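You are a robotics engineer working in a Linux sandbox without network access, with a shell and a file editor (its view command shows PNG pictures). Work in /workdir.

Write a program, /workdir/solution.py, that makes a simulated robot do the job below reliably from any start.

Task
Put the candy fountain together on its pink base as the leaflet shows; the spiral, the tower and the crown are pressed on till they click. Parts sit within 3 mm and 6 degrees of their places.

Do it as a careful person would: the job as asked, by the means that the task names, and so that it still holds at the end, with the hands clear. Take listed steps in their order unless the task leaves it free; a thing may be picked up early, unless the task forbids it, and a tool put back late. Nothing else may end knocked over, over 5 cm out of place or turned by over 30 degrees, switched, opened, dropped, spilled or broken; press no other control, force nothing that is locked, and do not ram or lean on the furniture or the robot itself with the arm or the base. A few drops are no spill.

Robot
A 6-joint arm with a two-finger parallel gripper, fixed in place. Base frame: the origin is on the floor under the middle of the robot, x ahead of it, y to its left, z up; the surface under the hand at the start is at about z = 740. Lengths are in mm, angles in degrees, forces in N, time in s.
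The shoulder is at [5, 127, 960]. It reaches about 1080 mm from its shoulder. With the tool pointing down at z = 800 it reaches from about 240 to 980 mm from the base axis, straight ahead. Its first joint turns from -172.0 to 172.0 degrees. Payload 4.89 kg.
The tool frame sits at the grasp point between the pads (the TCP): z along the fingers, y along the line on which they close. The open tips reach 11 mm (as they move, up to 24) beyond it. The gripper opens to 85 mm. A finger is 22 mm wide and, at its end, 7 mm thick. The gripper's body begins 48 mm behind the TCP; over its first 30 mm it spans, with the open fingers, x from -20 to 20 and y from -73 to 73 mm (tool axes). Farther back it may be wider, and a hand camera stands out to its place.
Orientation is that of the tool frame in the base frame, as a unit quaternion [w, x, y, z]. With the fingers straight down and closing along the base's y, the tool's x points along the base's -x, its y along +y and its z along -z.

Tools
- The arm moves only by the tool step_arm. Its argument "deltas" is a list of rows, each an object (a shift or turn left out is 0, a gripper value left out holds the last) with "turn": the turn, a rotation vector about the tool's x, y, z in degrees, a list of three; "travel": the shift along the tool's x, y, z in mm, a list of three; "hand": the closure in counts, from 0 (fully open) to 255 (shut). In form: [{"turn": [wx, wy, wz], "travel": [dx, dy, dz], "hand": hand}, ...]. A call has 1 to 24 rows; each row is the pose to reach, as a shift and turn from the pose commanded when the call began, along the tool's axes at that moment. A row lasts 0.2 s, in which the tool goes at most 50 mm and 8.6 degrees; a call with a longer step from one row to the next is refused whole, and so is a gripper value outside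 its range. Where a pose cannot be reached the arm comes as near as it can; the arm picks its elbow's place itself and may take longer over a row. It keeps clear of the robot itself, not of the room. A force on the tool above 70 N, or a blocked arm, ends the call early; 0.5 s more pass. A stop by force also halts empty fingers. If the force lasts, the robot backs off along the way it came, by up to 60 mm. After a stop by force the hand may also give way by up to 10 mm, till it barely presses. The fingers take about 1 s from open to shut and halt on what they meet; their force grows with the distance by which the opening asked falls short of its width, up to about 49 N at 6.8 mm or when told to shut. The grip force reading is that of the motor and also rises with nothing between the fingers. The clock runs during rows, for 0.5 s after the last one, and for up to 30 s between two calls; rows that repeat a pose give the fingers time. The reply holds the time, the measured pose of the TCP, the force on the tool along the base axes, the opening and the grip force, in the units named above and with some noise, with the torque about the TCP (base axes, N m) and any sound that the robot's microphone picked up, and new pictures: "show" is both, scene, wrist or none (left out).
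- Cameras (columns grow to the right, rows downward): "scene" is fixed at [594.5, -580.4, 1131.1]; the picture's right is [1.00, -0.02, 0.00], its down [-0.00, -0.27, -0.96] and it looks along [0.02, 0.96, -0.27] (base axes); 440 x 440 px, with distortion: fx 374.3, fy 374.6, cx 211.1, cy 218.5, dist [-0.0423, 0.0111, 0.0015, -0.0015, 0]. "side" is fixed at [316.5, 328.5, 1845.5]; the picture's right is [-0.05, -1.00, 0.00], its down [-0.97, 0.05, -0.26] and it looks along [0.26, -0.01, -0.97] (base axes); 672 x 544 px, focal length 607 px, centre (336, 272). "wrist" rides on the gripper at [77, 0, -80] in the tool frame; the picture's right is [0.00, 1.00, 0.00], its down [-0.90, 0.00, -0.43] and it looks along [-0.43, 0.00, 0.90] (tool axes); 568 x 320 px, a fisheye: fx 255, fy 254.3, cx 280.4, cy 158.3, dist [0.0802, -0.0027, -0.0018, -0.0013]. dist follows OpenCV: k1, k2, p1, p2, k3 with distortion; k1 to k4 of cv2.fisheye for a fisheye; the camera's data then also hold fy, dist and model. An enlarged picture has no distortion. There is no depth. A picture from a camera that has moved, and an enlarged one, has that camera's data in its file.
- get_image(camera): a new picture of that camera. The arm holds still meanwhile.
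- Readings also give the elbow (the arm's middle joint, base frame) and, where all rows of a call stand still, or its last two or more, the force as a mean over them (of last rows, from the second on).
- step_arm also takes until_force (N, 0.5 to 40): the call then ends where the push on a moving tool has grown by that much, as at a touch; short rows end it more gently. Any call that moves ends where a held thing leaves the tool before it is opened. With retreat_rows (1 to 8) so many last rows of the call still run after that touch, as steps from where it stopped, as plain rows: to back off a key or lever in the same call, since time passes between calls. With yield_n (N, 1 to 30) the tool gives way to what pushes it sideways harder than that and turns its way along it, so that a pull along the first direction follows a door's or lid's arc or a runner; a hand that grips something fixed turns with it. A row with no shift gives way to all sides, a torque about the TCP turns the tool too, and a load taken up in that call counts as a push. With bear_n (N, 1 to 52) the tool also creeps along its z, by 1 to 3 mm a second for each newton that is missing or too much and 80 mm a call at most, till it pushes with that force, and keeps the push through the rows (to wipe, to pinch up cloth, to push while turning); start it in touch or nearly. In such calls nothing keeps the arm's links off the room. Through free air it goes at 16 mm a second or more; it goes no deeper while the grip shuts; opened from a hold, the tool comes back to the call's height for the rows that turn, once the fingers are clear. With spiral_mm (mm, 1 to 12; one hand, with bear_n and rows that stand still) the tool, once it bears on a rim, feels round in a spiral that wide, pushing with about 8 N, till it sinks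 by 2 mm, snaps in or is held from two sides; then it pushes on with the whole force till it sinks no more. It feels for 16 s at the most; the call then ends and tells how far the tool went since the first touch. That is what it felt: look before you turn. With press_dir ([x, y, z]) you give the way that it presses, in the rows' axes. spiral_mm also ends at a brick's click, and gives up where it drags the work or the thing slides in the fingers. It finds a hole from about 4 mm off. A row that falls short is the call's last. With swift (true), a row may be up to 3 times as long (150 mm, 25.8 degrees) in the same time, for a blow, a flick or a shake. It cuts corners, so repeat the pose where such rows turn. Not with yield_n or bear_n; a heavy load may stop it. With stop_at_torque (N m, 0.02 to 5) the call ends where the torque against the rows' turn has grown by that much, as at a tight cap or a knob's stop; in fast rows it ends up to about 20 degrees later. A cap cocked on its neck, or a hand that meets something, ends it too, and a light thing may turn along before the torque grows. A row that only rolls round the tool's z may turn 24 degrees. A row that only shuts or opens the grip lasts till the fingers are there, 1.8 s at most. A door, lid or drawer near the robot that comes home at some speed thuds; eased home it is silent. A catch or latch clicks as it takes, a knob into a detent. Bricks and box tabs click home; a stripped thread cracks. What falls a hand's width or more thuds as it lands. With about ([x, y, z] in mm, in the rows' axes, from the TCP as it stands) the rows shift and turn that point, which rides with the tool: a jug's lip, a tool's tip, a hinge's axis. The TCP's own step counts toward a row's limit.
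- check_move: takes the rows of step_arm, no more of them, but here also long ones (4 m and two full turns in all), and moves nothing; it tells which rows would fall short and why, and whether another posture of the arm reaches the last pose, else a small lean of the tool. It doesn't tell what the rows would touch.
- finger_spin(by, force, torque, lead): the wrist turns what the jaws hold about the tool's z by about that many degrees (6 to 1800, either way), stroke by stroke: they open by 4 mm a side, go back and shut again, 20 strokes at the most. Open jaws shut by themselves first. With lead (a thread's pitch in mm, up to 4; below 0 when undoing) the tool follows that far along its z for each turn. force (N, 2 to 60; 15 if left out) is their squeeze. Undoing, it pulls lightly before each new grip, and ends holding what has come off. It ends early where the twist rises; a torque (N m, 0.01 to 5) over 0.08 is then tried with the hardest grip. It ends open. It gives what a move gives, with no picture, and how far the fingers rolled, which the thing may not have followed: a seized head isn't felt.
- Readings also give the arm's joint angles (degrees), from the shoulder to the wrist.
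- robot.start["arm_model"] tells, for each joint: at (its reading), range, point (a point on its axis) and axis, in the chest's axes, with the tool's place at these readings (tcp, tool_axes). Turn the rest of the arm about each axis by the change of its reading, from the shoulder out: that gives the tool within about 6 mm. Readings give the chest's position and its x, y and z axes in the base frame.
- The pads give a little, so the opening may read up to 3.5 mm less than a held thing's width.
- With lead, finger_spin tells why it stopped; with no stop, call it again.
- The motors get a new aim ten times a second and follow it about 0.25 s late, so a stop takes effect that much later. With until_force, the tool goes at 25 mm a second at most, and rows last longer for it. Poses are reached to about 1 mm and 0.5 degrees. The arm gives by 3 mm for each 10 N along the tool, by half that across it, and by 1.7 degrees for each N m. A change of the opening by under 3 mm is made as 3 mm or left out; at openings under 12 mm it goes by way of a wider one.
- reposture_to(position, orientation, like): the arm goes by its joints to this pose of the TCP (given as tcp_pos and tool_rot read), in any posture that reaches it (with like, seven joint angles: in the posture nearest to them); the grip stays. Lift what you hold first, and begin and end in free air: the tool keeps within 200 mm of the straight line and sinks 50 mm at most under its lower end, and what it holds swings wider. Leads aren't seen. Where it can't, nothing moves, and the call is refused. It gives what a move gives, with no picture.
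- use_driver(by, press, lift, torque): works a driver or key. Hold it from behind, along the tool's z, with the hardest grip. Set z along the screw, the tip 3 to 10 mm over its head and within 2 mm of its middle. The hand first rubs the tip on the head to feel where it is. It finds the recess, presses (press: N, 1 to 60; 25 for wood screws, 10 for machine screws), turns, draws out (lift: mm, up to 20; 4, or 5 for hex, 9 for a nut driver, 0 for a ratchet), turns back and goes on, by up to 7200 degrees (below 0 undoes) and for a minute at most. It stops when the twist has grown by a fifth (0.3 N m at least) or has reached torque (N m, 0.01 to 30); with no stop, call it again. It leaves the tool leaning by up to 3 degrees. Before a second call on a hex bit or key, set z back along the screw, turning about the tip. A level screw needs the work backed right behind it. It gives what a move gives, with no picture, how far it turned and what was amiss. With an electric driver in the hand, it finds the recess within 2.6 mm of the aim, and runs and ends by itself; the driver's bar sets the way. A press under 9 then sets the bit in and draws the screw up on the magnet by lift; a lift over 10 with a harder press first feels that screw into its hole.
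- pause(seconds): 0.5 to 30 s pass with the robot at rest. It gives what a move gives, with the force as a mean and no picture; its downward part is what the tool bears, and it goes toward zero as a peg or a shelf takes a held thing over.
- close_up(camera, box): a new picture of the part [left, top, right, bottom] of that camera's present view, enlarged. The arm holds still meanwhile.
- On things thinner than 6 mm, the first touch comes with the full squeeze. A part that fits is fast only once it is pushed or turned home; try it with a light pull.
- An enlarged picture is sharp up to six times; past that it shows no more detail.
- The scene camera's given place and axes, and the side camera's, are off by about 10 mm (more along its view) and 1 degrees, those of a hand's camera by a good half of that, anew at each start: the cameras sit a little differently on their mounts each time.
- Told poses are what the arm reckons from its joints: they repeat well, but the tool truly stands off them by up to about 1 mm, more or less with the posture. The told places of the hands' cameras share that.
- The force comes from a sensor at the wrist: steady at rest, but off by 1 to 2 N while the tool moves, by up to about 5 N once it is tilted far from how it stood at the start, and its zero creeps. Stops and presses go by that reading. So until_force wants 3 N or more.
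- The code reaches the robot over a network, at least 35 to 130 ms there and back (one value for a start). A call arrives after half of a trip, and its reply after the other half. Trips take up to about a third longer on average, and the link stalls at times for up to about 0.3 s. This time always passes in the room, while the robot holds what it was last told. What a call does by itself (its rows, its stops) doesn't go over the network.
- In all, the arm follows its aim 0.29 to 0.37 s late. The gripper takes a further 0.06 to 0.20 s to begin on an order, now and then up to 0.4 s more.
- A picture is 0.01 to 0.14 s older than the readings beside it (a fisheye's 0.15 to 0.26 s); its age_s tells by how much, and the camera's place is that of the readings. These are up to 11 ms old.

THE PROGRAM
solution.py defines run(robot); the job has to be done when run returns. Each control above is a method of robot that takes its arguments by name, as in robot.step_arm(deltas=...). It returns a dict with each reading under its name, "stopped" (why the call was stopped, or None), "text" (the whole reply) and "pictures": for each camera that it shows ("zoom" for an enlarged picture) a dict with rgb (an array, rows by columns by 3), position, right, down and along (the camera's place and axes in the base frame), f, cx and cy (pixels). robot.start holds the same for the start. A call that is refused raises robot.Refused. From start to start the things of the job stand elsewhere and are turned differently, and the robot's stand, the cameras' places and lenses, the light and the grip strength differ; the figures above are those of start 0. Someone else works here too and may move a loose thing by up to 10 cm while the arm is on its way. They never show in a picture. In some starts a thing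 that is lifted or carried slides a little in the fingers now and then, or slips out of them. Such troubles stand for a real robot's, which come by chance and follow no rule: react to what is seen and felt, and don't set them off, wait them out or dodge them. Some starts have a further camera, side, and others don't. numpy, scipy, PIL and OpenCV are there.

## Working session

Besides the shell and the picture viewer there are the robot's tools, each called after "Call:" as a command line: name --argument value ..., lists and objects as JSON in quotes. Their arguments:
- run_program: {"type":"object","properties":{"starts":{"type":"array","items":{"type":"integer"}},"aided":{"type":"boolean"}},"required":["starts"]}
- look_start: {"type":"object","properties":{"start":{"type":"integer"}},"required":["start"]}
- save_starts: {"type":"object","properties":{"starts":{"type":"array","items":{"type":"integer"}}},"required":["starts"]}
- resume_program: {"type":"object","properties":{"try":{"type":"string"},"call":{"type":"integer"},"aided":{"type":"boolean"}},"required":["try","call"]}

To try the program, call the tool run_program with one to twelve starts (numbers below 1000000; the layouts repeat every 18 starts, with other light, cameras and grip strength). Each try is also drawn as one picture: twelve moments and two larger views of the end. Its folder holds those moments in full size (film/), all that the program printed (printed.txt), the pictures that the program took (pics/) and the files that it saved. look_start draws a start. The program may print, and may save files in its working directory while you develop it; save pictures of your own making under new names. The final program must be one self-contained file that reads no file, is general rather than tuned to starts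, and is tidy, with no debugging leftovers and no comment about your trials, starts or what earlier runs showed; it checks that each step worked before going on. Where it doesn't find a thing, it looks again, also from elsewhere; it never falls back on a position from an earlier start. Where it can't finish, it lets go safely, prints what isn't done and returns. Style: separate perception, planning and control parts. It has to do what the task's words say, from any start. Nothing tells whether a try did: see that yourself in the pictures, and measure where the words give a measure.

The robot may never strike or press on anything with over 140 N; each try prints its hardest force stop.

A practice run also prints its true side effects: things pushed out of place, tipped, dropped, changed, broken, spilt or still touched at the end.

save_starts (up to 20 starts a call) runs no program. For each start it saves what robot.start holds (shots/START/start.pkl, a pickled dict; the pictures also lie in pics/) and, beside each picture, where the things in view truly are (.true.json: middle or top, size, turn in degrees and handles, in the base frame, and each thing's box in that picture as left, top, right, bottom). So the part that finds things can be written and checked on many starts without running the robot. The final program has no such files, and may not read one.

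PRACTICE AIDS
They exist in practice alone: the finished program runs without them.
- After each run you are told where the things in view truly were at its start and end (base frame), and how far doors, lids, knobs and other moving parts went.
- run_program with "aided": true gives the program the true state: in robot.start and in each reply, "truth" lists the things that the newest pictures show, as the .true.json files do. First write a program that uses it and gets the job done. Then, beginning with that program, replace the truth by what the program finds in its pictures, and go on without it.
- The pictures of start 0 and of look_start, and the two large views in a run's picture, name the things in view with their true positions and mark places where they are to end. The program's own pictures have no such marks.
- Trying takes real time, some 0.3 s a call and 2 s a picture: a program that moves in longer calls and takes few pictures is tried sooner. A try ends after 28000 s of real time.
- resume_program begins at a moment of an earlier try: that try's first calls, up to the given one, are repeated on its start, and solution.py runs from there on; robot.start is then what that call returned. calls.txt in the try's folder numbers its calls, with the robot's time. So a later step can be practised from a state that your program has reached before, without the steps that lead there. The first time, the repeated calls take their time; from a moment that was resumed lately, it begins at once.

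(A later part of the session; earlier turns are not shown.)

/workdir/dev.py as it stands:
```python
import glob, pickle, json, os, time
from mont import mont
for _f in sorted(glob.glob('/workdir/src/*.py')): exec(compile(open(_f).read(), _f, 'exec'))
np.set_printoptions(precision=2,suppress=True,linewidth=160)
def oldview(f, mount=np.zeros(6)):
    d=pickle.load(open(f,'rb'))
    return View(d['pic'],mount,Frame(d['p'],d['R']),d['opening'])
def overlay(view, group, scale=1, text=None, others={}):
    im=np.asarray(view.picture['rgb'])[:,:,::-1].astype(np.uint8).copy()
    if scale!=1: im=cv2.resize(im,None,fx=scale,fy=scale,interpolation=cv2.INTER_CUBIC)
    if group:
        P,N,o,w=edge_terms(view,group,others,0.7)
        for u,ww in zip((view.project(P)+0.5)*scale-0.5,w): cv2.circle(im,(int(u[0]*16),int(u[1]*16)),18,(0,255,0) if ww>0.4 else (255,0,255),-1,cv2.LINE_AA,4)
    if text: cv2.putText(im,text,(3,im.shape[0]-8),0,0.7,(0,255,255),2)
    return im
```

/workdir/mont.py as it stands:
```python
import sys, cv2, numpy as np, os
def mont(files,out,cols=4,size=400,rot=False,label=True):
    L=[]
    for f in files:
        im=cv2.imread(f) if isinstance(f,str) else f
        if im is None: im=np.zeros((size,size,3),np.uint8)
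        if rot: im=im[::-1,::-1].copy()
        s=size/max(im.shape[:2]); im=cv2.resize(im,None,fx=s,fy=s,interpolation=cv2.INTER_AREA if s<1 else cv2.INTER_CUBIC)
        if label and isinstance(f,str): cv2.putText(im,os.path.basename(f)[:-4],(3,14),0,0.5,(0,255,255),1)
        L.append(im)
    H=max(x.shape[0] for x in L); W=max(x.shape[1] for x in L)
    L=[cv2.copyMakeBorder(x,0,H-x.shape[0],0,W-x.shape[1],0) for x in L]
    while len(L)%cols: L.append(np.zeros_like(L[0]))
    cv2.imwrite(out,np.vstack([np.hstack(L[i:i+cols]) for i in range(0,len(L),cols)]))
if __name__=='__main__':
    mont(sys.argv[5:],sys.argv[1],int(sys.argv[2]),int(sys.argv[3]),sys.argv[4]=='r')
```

```bash
cd /workdir
python3 - <<'E'
from dev import *
ims=[cv2.imread(f'runs/018_start0/map{k:02d}.png')[20:400,20:400] for k in (1,2,6,18)]
mont(ims,'view/a.png',2,640)
import glob
fs=[glob.glob(f'runs/018_start0/o{k:03d}_*.jpg')[0] for k in (59,55,56,80,83,85,95,105,112,122,123,133)]
mont([cv2.imread(f) for f in fs],'view/b.png',4,400)
E
```

```text
[ WARN:0@0.270] global loadsave.cpp:275 findDecoder imread_('runs/018_start0/map18.png'): can't open/read file: check file path/integrity
Traceback (most recent call last):
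  File "<stdin>", line 2, in <module>
TypeError: 'NoneType' object is not subscriptable
```

View /workdir/view/a.png

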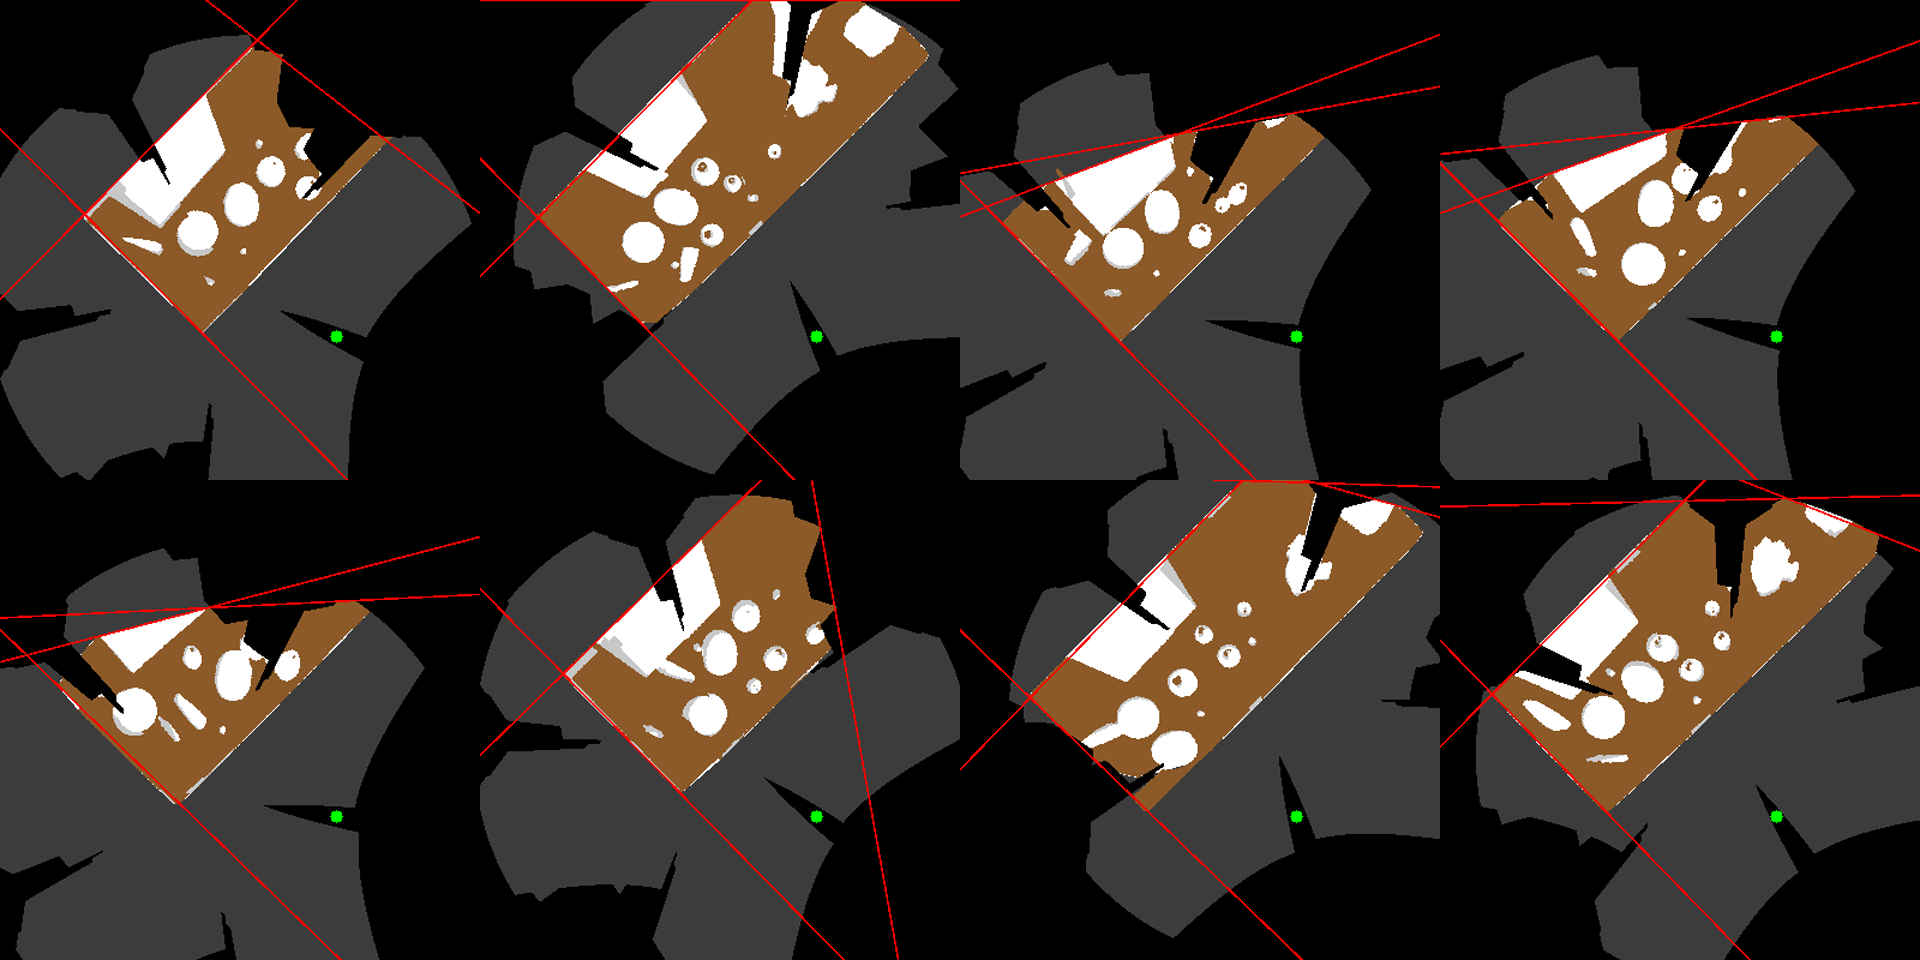

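View /workdir/view/b.png

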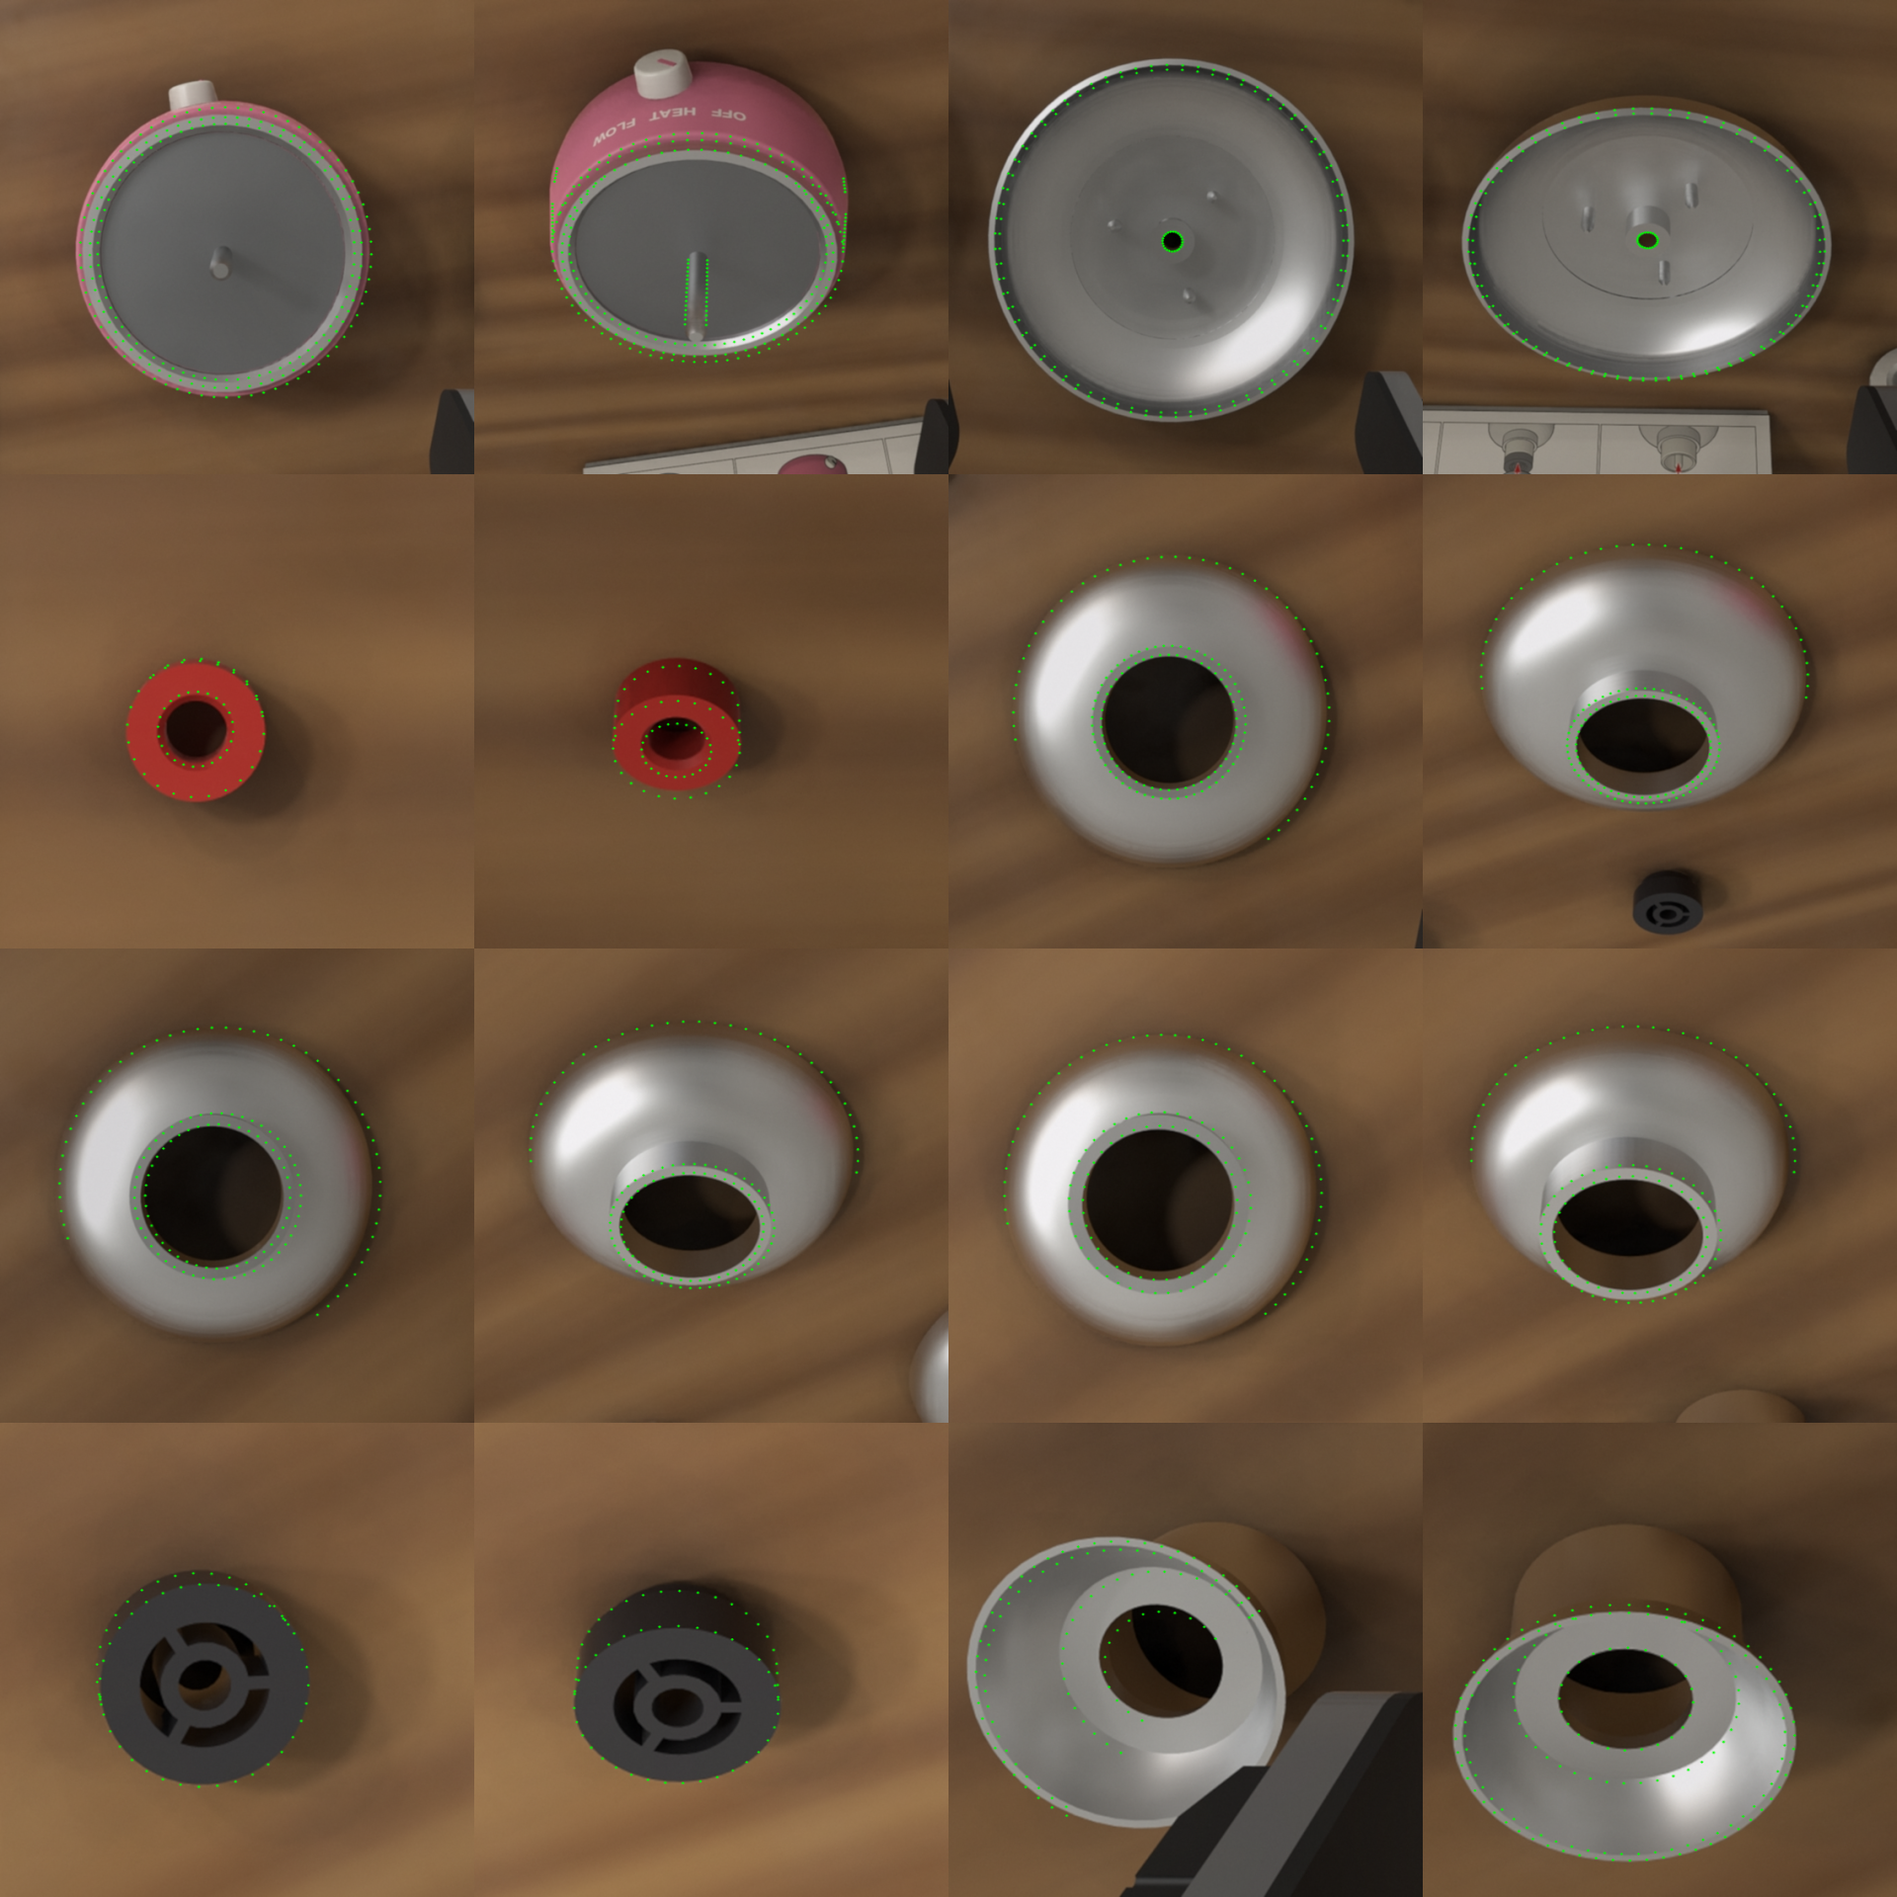

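```bash
cd /workdir && ls && wc -l src/*.py && cat src/a_head.py src/b_parts.py
```

```text
build.py
dev.py
lib0.py
mont.py
mount0.npy
mount14.npy
pics
runs
shots
solution.py
src
start0
t1.py
t10.py
t2.py
t3.py
t4.py
t5.py
t6.py
t7.py
t8.py
t9.py
view
x_hook.py
x_pano.py
x_track.py
  107 src/a_head.py
  243 src/b_parts.py
  228 src/c_vision.py
  264 src/d_finding.py
   73 src/e_kinematics.py
  238 src/f_planning.py
  185 src/g_control.py
  327 src/h_job.py
 1665 total
"""Puts the candy fountain together on its pink base.

The file has five sections: the parts, perception (with the hand camera), planning, control and the
job itself.  Lengths are in mm, forces in N, and angles in degrees where not said otherwise.
"""
import heapq
from collections import namedtuple
from functools import cached_property, lru_cache
from itertools import product

import cv2
import numpy as np
from scipy import ndimage
from scipy.spatial.transform import Rotation

X, Y, UP = np.eye(3)


class Setback(Exception):
    """Something didn't go as planned; the step may be tried again."""


def unit(v):
    v = np.asarray(v, float)
    return v / np.maximum(np.linalg.norm(v, axis=-1, keepdims=True), 1e-12)


def turn(axis, degrees):
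    """The rotation matrix for a turn about an axis."""
    return Rotation.from_rotvec(unit(axis) * np.radians(degrees)).as_matrix()


def heading(degrees):
    """Level unit vectors at these angles from the x axis."""
    angle = np.radians(np.asarray(degrees, float))
    return np.stack([np.cos(angle), np.sin(angle), np.zeros_like(angle)], axis=-1)


def azimuth(v):
    return float(np.degrees(np.arctan2(v[1], v[0])))


def angle_between(a, b):
    return float(np.degrees(np.arccos(np.clip(unit(a) @ unit(b), -1.0, 1.0))))


def rotation_between(first, second):
    """The rotation vector, in the first's axes, that takes one orientation to another."""
    return Rotation.from_matrix(first.T @ second).as_rotvec(degrees=True)


def swing(a, b):
    """The smallest rotation that takes direction a to direction b."""
    normal = np.cross(a, b)
    return turn(normal if np.linalg.norm(normal) > 1e-9 else Y, angle_between(a, b))


def level_distance(a, b):
    return float(np.hypot(a[0] - b[0], a[1] - b[1]))


def lattice(*ranges):
    """All combinations of the values in some ranges, one a row."""
    return np.stack(np.meshgrid(*ranges, indexing="ij"), axis=-1).reshape(-1, len(ranges)).astype(float)


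def around(reach, step):
    """Evenly spaced values from -reach to reach."""
    count = int(np.ceil(reach / step))
    return step * np.arange(-count, count + 1)


class Frame(namedtuple("Frame", "p R")):
    """A place and the matrix of its axes.  A part's frame is at its foot, with z toward its top."""

    def __matmul__(self, other):
        return Frame(self.points(other.p), self.R @ other.R)

    def points(self, local):
        return local @ self.R.T + self.p

    def local(self, points):
        return (points - self.p) @ self.R

    def at(self, height):
        return self.p + height * self.axis

    def shifted(self, shift):
        return Frame(self.p + shift, self.R)

    def turned(self, rotation, pivot):
        return Frame(pivot + rotation @ (self.p - pivot), rotation @ self.R)

    def spun(self, degrees):
        return Frame(self.p, self.R @ turn(UP, degrees))

    @property
    def inverse(self):
        return Frame(-self.p @ self.R, self.R.T)

    @property
    def axis(self):
        return self.R[:, 2]

    @property
    def tilt(self):
        return angle_between(self.axis, UP)


# ======================================================================================
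# The parts
# ======================================================================================

def convex_outline(corners):
    """The convex hull of some points in a plane, counter-clockwise."""
    return corners[cv2.convexHull(corners.astype(np.float32), returnPoints=False)[:, 0]]


def revolved(outline, spacing, phase):
    """Points and normals on the surface that a (radius, height) outline sweeps round the z axis."""
    points, normals = [], []
    for start, end in zip(outline, np.roll(outline, -1, axis=0)):
        count, along = int(np.ceil(np.linalg.norm(end - start) / spacing)), unit(end - start)
        for radius, height in start + (np.arange(count)[:, None] + phase) / count * (end - start):
            out = heading(37 * len(points) + np.linspace(0, 360, int(6.3 * radius / spacing) + 3, False))
            points.append(radius * out + height * UP)
            normals.append(along[1] * out - along[0] * UP)
    return np.vstack(points), np.vstack(normals)


class Shape:
    """A round part, in its own frame.

    section: its wall as (radius, height) corners, counter-clockwise.
    rings:   the circles (radius, height) that show as edges in a picture.
    flanks:  the stretches of wall whose outline shows as an edge.
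    """
    spins = (0,)

    def __init__(self, name, colour, section, rings, flanks=()):
        self.name, self.colour = name, colour
        self.section = np.array(section, float)
        self.rings = np.array(rings, float).reshape(-1, 2)
        self.flanks = np.array(flanks, float).reshape(-1, 2, 2)
        self.envelope = self.section
        self.radius, self.height = self.section.max(axis=0)

    @property
    def size(self):
        """The radius of a ball round the part's middle that holds it."""
        return float(np.hypot(self.radius, self.height / 2))

    def edges(self, eye):
        """Points on the edges that the part could show to an eye, and the edges' directions."""
        facing = azimuth(eye)
        points, directions = [], []
        for radius, height in self.rings:
            angles = facing + np.linspace(0, 360, int(np.clip(2.2 * radius, 24, 72)), endpoint=False)
            points.append(height * UP + radius * heading(angles))
            directions.append(heading(angles + 90))
        for (r1, h1), (r2, h2) in self.flanks:
            cosine = (r1 + (r2 - r1) / (h2 - h1) * (eye[2] - h1)) / max(np.hypot(*eye[:2]), 1e-6)
            count = int(max(3, abs(h2 - h1) / 2.5))
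            for side in (-1, 1) if abs(cosine) < 0.97 else ():
                out = heading(facing + side * np.degrees(np.arccos(cosine)))
                run = (r2 - r1) * out + (h2 - h1) * UP
                points.append(h1 * UP + r1 * out + (np.arange(count)[:, None] + 0.5) / count * run)
                directions.append(np.tile(unit(run), (count, 1)))
        return np.vstack(points), np.vstack(directions)

    def hides(self, points, eye):
        """Which points the part hides from an eye."""
        rays = unit(eye - points)
        height, climb = points[:, 2:], np.where(np.abs(rays[:, 2:]) < 1e-6, 1e-6, rays[:, 2:])
        a, b, c = ((u * v)[:, :2].sum(axis=1, keepdims=True)
                   for u, v in ((rays, rays), (points, rays), (points, points)))
        (r1, h1), (r2, h2) = self.section.T, np.roll(self.section, -1, axis=0).T
        flat = np.abs(h2 - h1) < 1e-6
        reach = (h1[flat] - height) / climb
        radius = np.sqrt(np.maximum(a * reach ** 2 + 2 * b * reach + c, 0.0))
        hidden = ((reach > 0.8) & ((radius - r1[flat]) * (radius - r2[flat]) < 0)).any(axis=1)
        r1, h1, r2, h2 = r1[~flat], h1[~flat], r2[~flat], h2[~flat]
        slope = (r2 - r1) / (h2 - h1)
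        wall, growth = r1 + slope * (height - h1), slope * climb
        a, b, c = a - growth ** 2, b - wall * growth, c - wall ** 2
        a = np.where(np.abs(a) < 1e-9, 1e-9, a)
        square = b * b - a * c
        for sign in (-1.0, 1.0):
            reach = (-b + sign * np.sqrt(np.maximum(square, 0.0))) / a
            met = height + reach * climb
            hidden |= ((square > 1e-4) & (reach > 0.8) & ((met - h1) * (met - h2) < 0)).any(axis=1)
        return hidden

    @cached_property
    def skin(self):
        """Points spread over the part's surface, and the normals there."""
        return revolved(self.section, self.size / 6, 0.5)

    @cached_property
    def bulk(self):
        """Points on the part's convex hull."""
        return revolved(convex_outline(self.envelope), 16.0, 0.0)[0]

    @cached_property
    def rests(self):
        """The ways in which the part can rest on a top, as poses with its middle over the origin."""
        weight, doubt = self.skin[0][:, 2].mean(), 2.0 + 0.06 * self.height
        corners = convex_outline(np.vstack([self.envelope, self.envelope * [-1, 1]]))
        poses = []
        for start, end in zip(corners, np.roll(corners, -1, axis=0)):
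            along, length = unit(end - start), np.linalg.norm(end - start)
            if along[1] >= 0 and length > 6 and -doubt < ([0, weight] - start) @ along < length + doubt:
                rotation = swing(along[1] * X - along[0] * UP, -UP)
                lift = start @ [along[1], -along[0]]
                poses.append(Frame(lift * UP - rotation[:, 2] * [1, 1, 0] * self.height / 2, rotation))
        return sorted(poses, key=lambda pose: pose.tilt)

    def distance(self, points):
        """How far points are from the part; below 0 inside it."""
        flat = np.column_stack([np.hypot(points[:, 0], points[:, 1]), points[:, 2]])[:, None] - self.envelope
        runs = np.roll(self.envelope, -1, axis=0) - self.envelope
        shares = np.clip((flat * runs).sum(axis=2) / (runs ** 2).sum(axis=1), 0.0, 1.0)
        gap = np.linalg.norm(flat - shares[..., None] * runs, axis=2).min(axis=1)
        spanned = (flat[..., 1] > 0) != (flat[..., 1] > runs[:, 1])
        crossed = spanned & ((flat[..., 1] * runs[:, 0] - flat[..., 0] * runs[:, 1]) * runs[:, 1] > 0)
        return np.where(crossed.sum(axis=1) % 2 == 1, -gap, gap)


class Auger(Shape):
    """A round core with a right-handed flight that starts on its x axis."""
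    spins = tuple(range(0, 360, 30))

    def __init__(self, name, colour, section, rings, flanks, radius, pitch, turns, start):
        super().__init__(name, colour, section, rings, flanks)
        self.radius, self.pitch, self.turns, self.start = radius, pitch, turns, start
        top = start + pitch * turns + 1.0
        self.envelope = np.vstack([[(0, 0), (radius, 0), (radius, top)], self.section[self.section[:, 1] > top]])

    def edges(self, eye):
        points, directions = super().edges(eye)
        angles = np.arange(6, 360 * self.turns, 12)
        rim = self.radius * heading(angles) + (self.start + self.pitch * angles / 360)[:, None] * UP
        run = unit(self.radius * heading(angles + 90) + self.pitch / (2 * np.pi) * UP)
        return np.vstack([points, rim]), np.vstack([directions, run])

    def hides(self, points, eye):
        path = points[:, None] + np.arange(1.0, 100.0, 1.5)[:, None] * unit(eye - points)[:, None]
        angle = np.unwrap(np.arctan2(path[..., 1], path[..., 0]), axis=1) / (2 * np.pi)
        rise = (path[..., 2] - self.start) / self.pitch
        within = (np.hypot(path[..., 0], path[..., 1]) < self.radius - 0.2) & (rise > 0) & (rise < self.turns)
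        crossed = np.diff(np.floor(rise - angle), axis=1) != 0
        return super().hides(points, eye) | (crossed & within[:, 1:]).any(axis=1)


class Bowl(Shape):
    """A round part with three pins on its floor, one of them on its x axis."""
    PIN_CIRCLE, PIN_RADIUS, PIN_TOP = 27.5, 2.5, 18.0

    def distance(self, points):
        pins = self.PIN_CIRCLE * heading([0, 120, 240])
        beside = np.linalg.norm((points[:, None] - pins)[..., :2], axis=2).min(axis=1) - self.PIN_RADIUS
        beyond = np.maximum(points[:, 2] - self.PIN_TOP, -points[:, 2])
        return np.minimum(super().distance(points), np.maximum(beside, beyond))


def tier_shape(name, radius, bore, height):
    """A dome under a short collar."""
    neck = bore + 3.15
    sweep = np.radians([0, 15, 30, 45, 60, 75, 90])
    dome = np.column_stack([neck + (radius - neck) * np.cos(sweep) ** 1.25, (height - 9.0) * np.sin(sweep)])
    inside = dome[-3::-1] - [1.5, 0.0]
    section = [*dome, (neck, height), (bore, height), (bore, height - 12), (bore + 2, height - 14),
               (neck, height - 14), (neck, height - 11), *inside]
    return Shape(name, "metal", section, [(bore, height), (neck, height)])


BASE = Shape("base", "pale",
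             [(0, 0), (60, 0), (66, 8), (67, 20), (65.5, 32), (61, 51.5), (56.8, 53), (56.8, 57.2), (52.6, 57.2),
              (50.4, 54), (50.4, 52.5), (4, 52.5), (4, 92), (2.6, 95), (0, 95)],
             [(56.8, 57.2), (52.6, 57.2), (2.6, 95)], [[(4, 53), (4, 92)]])
BASIN = Bowl("basin", "metal",
             [(4.7, 0), (50, 0), (50, 4), (66, 10), (76, 18), (79.4, 24), (79.4, 36.1), (76.7, 36.1), (76.7, 24),
              (74, 20), (65, 12), (50, 7), (45, 3), (10.4, 3), (10.4, 16.1), (4.75, 16.1)],
             [(79.4, 36.1), (76.7, 36.1), (4.75, 16.1)])
SEAL = Shape("seal", "red",
             [(5.5, 0), (10, 0), (10, 9), (5.5, 9), (4.5, 7.8), (4.5, 1.2)],
             [(10, 9), (10, 0), (4.5, 7.8)], [[(10, 0), (10, 9)]])
SPIRAL = Auger("spiral", "pale",
               [(0, 0), (7.5, 0), (7.5, 18), (4.5, 22), (4.5, 89), (3.5, 93), (3.5, 108.5), (2, 111.5), (0, 111.5)],
               [(7.5, 0), (2, 111.5)], [[(7.5, 0), (7.5, 18)], [(4.5, 22), (4.5, 89)], [(3.5, 93), (3.5, 108.5)]],
               radius=12.0, pitch=19.6, turns=4.5, start=1.5)
TOWER = Shape("tower", "pale",
              [(15.4, 0), (24, 0), (25, 1), (25, 52), (22, 52), (22, 76), (19, 76), (19, 100), (16, 100), (16, 128),
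               (13.5, 128), (13.5, 3)],
              [(15.4, 0), (25, 1), (25, 52), (22, 76), (19, 100), (16, 128), (13.5, 128)],
              [[(25, 1), (25, 52)], [(22, 52), (22, 76)], [(19, 76), (19, 100)], [(16, 100), (16, 128)]])
LARGE = tier_shape("large tier", 60.0, 22.35, 32.2)
MEDIUM = tier_shape("medium tier", 49.0, 19.4, 29.0)
SMALL = tier_shape("small tier", 38.0, 16.45, 26.0)
GUIDE = Shape("guide", "black",
              [(4, 0), (11, 0), (13, 2), (13, 7), (16, 7), (16, 16), (4, 16)],
              [(16, 16), (16, 7), (4, 16), (9.9, 16)], [[(16, 7), (16, 16)]])
CROWN = Shape("crown", "metal",
              [(17.5, 0), (19.5, 0), (19.5, 20), (27, 30), (27, 31.3), (25.6, 31.3), (18, 20.9), (10.9, 20.9),
               (10.9, 19), (16.5, 19), (16.5, 2)],
              [(27, 31.3), (25.6, 31.3), (10.9, 20.9), (18, 20.9)])
PEG = Shape("drying peg", None, [(0, 0), (43, 0), (43, 12), (4, 12), (4, 26), (0, 26)], ())
PEG_TOP = 12.0
BASE.envelope = np.vstack([[(0, 0), (82, 0), (82, 40)], BASE.section[5:]])      # with room for its knob


def tip_reach(opening):
    """How far the fingertips reach beyond the TCP at an opening."""
    return float(np.interp(opening, [15, 21, 31, 41, 52.4, 68.3, 85.3], [24.5, 24.3, 23.8, 22.8, 20.8, 17.1, 11.2]))


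def finger_boxes(opening):
    """The fingers and their links as boxes (lowest and highest corner) in the tool's frame."""
    gap, tip = opening / 2.0, tip_reach(opening)
    right = np.array([((-11, gap, tip - 38), (11, gap + 7.5, tip)),
                      ((-8, gap + 7, tip - 38), (8, gap + 13, tip - 3)),
                      ((-14, gap, tip - 50), (14, gap + 20, tip - 36)),
                      ((-20, min(gap, 13), tip - 60), (20, gap + 31, tip - 42)),
                      ((-20, 0, -78), (20, 60 + 0.15 * opening, -48))], float)
    return np.vstack([right, np.sort(right * [1, -1, 1], axis=1)])


# A hold: the width gripped, the heights between which the part has that width, how far down the fingertips
# go, the play on each side of the open fingers, and the opening asked (0 is the hardest grip).
Hold = namedtuple("Hold", "width band low play ask", defaults=(7.0, 0.0))
# A press with the fingertips: their opening, the height on the part where they touch, and their offset.
Press = namedtuple("Press", "opening height offset", defaults=(0.0,))
# A step of the leaflet.  seat: the height of the part's foot over the table once it is home.  host: the part
# that centres it.  The first hold is the one for putting it on, with the hand pitched by steepest at most.
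# It is pushed with so many N while held, and may be let go within let_go of its seat.
Step = namedtuple("Step", "shape seat host holds let_go push press clicks steepest", defaults=(0.0, None, False, 0))

STEPS = (
    Step(BASIN, 52.3, BASE, [Hold(20.8, (3, 16), 4.2, 2.8)], 2.5, 5.0),
    Step(SEAL, 68.4, BASE, [Hold(20, (0, 9), -8, 6.0, 18.3)], 26.0, press=Press(11, 9)),
    Step(SPIRAL, 77.2, BASE, [Hold(7, (93, 108.5), 94.5, 10.0)], 6.0, 24.0, Press(0, 111.5, 3.5), True, 45),
    Step(TOWER, 55.3, BASIN,
         [Hold(32, (100, 128), 107), Hold(50, (1, 52), 26), Hold(44, (52, 76), 53), Hold(38, (76, 100), 77)],
         5.0, 26.0, Press(22, 128), True),
    Step(LARGE, 87.0, TOWER, [Hold(51, (23.2, 32.2), 25.2, 6.0)], 14.0),
    Step(MEDIUM, 114.2, TOWER, [Hold(45, (20, 29), 21, 6.0)], 3.0, 4.0),
    Step(SMALL, 141.2, TOWER, [Hold(39, (17, 26), 18, 6.0)], 3.0, 4.0),
    Step(GUIDE, 176.3, TOWER, [Hold(32, (7, 16), 8.5), Hold(32, (7, 16), 0)], 3.0, 5.0, Press(14, 16)),
    Step(CROWN, 173.3, TOWER, [Hold(54, (30, 31.3), 19), Hold(39, (0, 20), 0, 11.0)], 7.0, 6.0, Press(14, 20.9), True),
)
```

```bash
cd /workdir && cat src/g_control.py
```

```text
# ======================================================================================
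# Control
# ======================================================================================

TOUCH = 4.0     # the force that counts as a touch
GIVE = 0.28     # how far the arm gives for each N
WIDE = 85.0     # the widest opening
PALM = 48.0     # how far behind the TCP the gripper's body begins


class Arm:
    """The robot's arm, gripper and hand camera."""

    def __init__(self, robot):
        self.robot = robot
        self.mount = np.zeros(6)
        self.clicks = 0
        self.note(robot.start)
        self.lens = robot.get_image(camera="wrist")["pictures"]["wrist"]
        axes = np.column_stack([self.lens[k] for k in ("right", "down", "along")])
        self.camera = self.tool.inverse @ Frame(np.asarray(self.lens["position"], float), axes)

    def note(self, reply):
        w, x, y, z = reply["tool_rot"]
        self.tool = Frame(np.array(reply["tcp_pos"], float), Rotation.from_quat([x, y, z, w]).as_matrix())
        self.opening = float(reply["opening"])
        self.force = np.array(reply["wrist_force"], float)
        heard = [line for line in reply["text"].splitlines() if line.startswith("heard")]
        self.dropped = "left the tool" in (reply.get("stopped") or "")
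        self.clicks += any("snap" in line or "click" in line for line in heard)

    def send(self, rows, **options):
        """Runs some rows.  Tells whether a touch ended them; any other early end is a setback."""
        try:
            reply = self.robot.step_arm(deltas=rows, **options)
        except self.robot.Refused as refusal:
            raise Setback(f"a move was refused: {refusal}") from refusal
        self.note(reply)
        if reply["stopped"] and "as much as was asked" not in reply["stopped"]:
            raise Setback(reply["stopped"])
        if "out of reach" in reply["text"]:
            raise Setback("the arm fell short of a pose")
        return bool(reply["stopped"])

    def row(self, frame):
        return {"travel": self.tool.local(frame.p).tolist(), "turn": rotation_between(self.tool.R, frame.R).tolist()}

    def follow(self, frames, stride, rest=0, **options):
        """Goes through some poses on straight lines, by so many mm a row.  Tells whether it touched something."""
        path = subdivided([self.tool, *frames], stride, 6.5)[1:]
        path += path[-1:] * rest
        return any(self.send([self.row(frame) for frame in path[k:k + 24]], **options)
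                   for k in range(0, len(path), 24))

    def go(self, frames, stride=40.0):
        """Goes through some poses and comes to rest at the last."""
        self.follow(frames, stride, rest=1)

    def settle(self, frame):
        """Takes out what is left of the way to a pose close by."""
        for _ in range(3):
            off = np.linalg.norm(self.tool.p - frame.p), np.linalg.norm(rotation_between(self.tool.R, frame.R))
            if off[0] < 0.3 and off[1] < 0.15:
                return
            self.follow([frame], 10.0, rest=1)

    def feel(self, frame, stride):
        """Moves toward a pose, and stops at a touch.  Tells whether there was one."""
        return self.follow([frame], stride, rest=1, until_force=TOUCH)

    def bear_down(self, force, **options):
        self.send([{}] * 12, bear_n=force, press_dir=(-self.tool.R[2]).tolist(), **options)

    def relax(self, unloaded):
        """Eases off till the upward force is about what it was with the tool unloaded."""
        for _ in range(4):
            if self.force[2] - unloaded > 2.5:
                self.send([{"travel": (GIVE * (self.force[2] - unloaded) * self.tool.R[2]).tolist()}] * 2)

    def set_opening(self, width):
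        self.send([{"hand": int(round(np.clip(255 * (1 - width / WIDE), 0, 255)))}])

    def wide_view(self):
        return View(self.robot.get_image(camera="wrist")["pictures"]["wrist"], self.mount, self.tool, self.opening)

    def view_of(self, centre, radius):
        """A picture of a ball in space, enlarged as far as that fits."""
        sight = self.tool.local(centre) - self.camera.p
        first = unit(np.cross(sight, Y))
        rim = heading(np.arange(0, 360, 30))[:, :2] @ np.array([first, np.cross(unit(sight), first)])
        uv = pixels((sight + radius * rim) @ self.camera.R, self.lens)
        size = np.array(self.lens["rgb"].shape[1::-1])
        side = max(np.ptp(uv, axis=0).max(), 56.0)
        if side > 1.15 * size.min():
            return self.wide_view()
        side = int(min(side, size.min()))
        left, top = np.clip((uv.min(axis=0) + uv.max(axis=0) - side) / 2, 0, size - side).astype(int).tolist()
        reply = self.robot.close_up(camera="wrist", box=[left, top, left + side, top + side])
        return View(reply["pictures"]["zoom"], self.mount, self.tool, self.opening)


def subdivided(frames, stride, degrees):
    """Straight lines through some poses, in steps of at most this length and turn."""
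    path = [frames[0]]
    for start, end in zip(frames, frames[1:]):
        twist = rotation_between(start.R, end.R)
        count = int(np.ceil(max(np.linalg.norm(end.p - start.p) / stride, np.linalg.norm(twist) / degrees, 1e-3)))
        for share in np.arange(1, count + 1) / count:
            rotation = Rotation.from_rotvec(share * twist, degrees=True).as_matrix()
            path.append(Frame(start.p + share * (end.p - start.p), start.R @ rotation))
    return path


class Worker:
    """The arm in its room: it travels, looks, and takes up and lets go of parts."""

    def __init__(self, robot):
        self.arm, self.room, self.load = Arm(robot), Room(), None

    @property
    def held(self):
        """The pose of the part in the fingers."""
        return self.arm.tool @ self.load.grip

    def travel(self, goal):
        self.arm.go(route(self.room, self.arm.tool, goal, self.arm.opening, self.load))

    def face(self, target, distance, elevation=65.0, yaw=0.0):
        """Points the camera at a place, with the fingers out of its way."""
        self.travel(viewpoint(self.room, self.arm.camera, target, distance, elevation, yaw, WIDE))
        if self.arm.opening < WIDE - 3:
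            self.arm.set_opening(WIDE)

    def view_of_part(self, shape, pose, margin=8.0):
        return self.arm.view_of(pose.at(shape.height / 2), shape.size + margin)

    def grip(self, shape, hold, tool, lift):
        """From the approach pose, goes in round a part, shuts the fingers on it and lifts it."""
        arm = self.arm
        arm.settle(approach_to(tool))
        if arm.feel(tool, 4.0):
            if np.linalg.norm(arm.tool.p - tool.p) > 3.0:
                arm.go([approach_to(tool)], 10.0)
                raise Setback(f"the fingers met something on their way to the {shape.name}")
            tool = Frame(arm.tool.at(-1.0), tool.R)
        arm.settle(tool)
        arm.set_opening(hold.ask)
        if not -3.5 < arm.opening - hold.width < 2.5:
            arm.set_opening(hold.width + 2 * hold.play)
            arm.go([approach_to(tool)], 10.0)
            raise Setback(f"the fingers didn't close on the {shape.name}")
        self.load = Load(shape, arm.tool.inverse @ self.room.parts.pop(shape))
        arm.go([arm.tool.shifted(lift * UP)], 8.0)

    def check_grip(self):
        """Looks how the load sits in the fingers now."""
        shape, grip = self.load
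        fit = fit_held(self.view_of_part(shape, self.held), shape, grip, self.room.parts)
        if fit.match < HELD:
            raise Setback(f"the {shape.name} doesn't show in the fingers as it should")
        self.load = Load(shape, self.arm.tool.inverse @ fit.pose)

    def let_go(self, play):
        self.room.parts[self.load.shape] = self.held
        self.load = None
        self.arm.set_opening(self.arm.opening + 2 * play)

    def set_down(self, step, places):
        """Puts the load down on a free part of the table."""
        arm, shape = self.arm, step.shape
        goal = plan_set_down(self.room, places, step, arm.tool, arm.opening, self.load)
        self.travel(goal.shifted(25.0 * UP))
        self.check_grip()
        rest = at_rest(shape, goal @ self.load.grip, self.room.table)
        rest = rest.shifted((self.room.table - rest.points(shape.bulk)[:, 2].min()) * UP)
        goal = rest @ self.load.grip.inverse
        arm.settle(goal.shifted(20.0 * UP))
        arm.feel(goal.shifted(-3.0 * UP), 2.0)
        if arm.tool.p[2] > goal.p[2] + 5.0:
            arm.go([goal.shifted(LIFT * UP)], 10.0)
            raise Setback(f"something is in the way of the {shape.name} on the table")
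        self.let_go(7.0)
        arm.go([approach_to(arm.tool)], 8.0)
```

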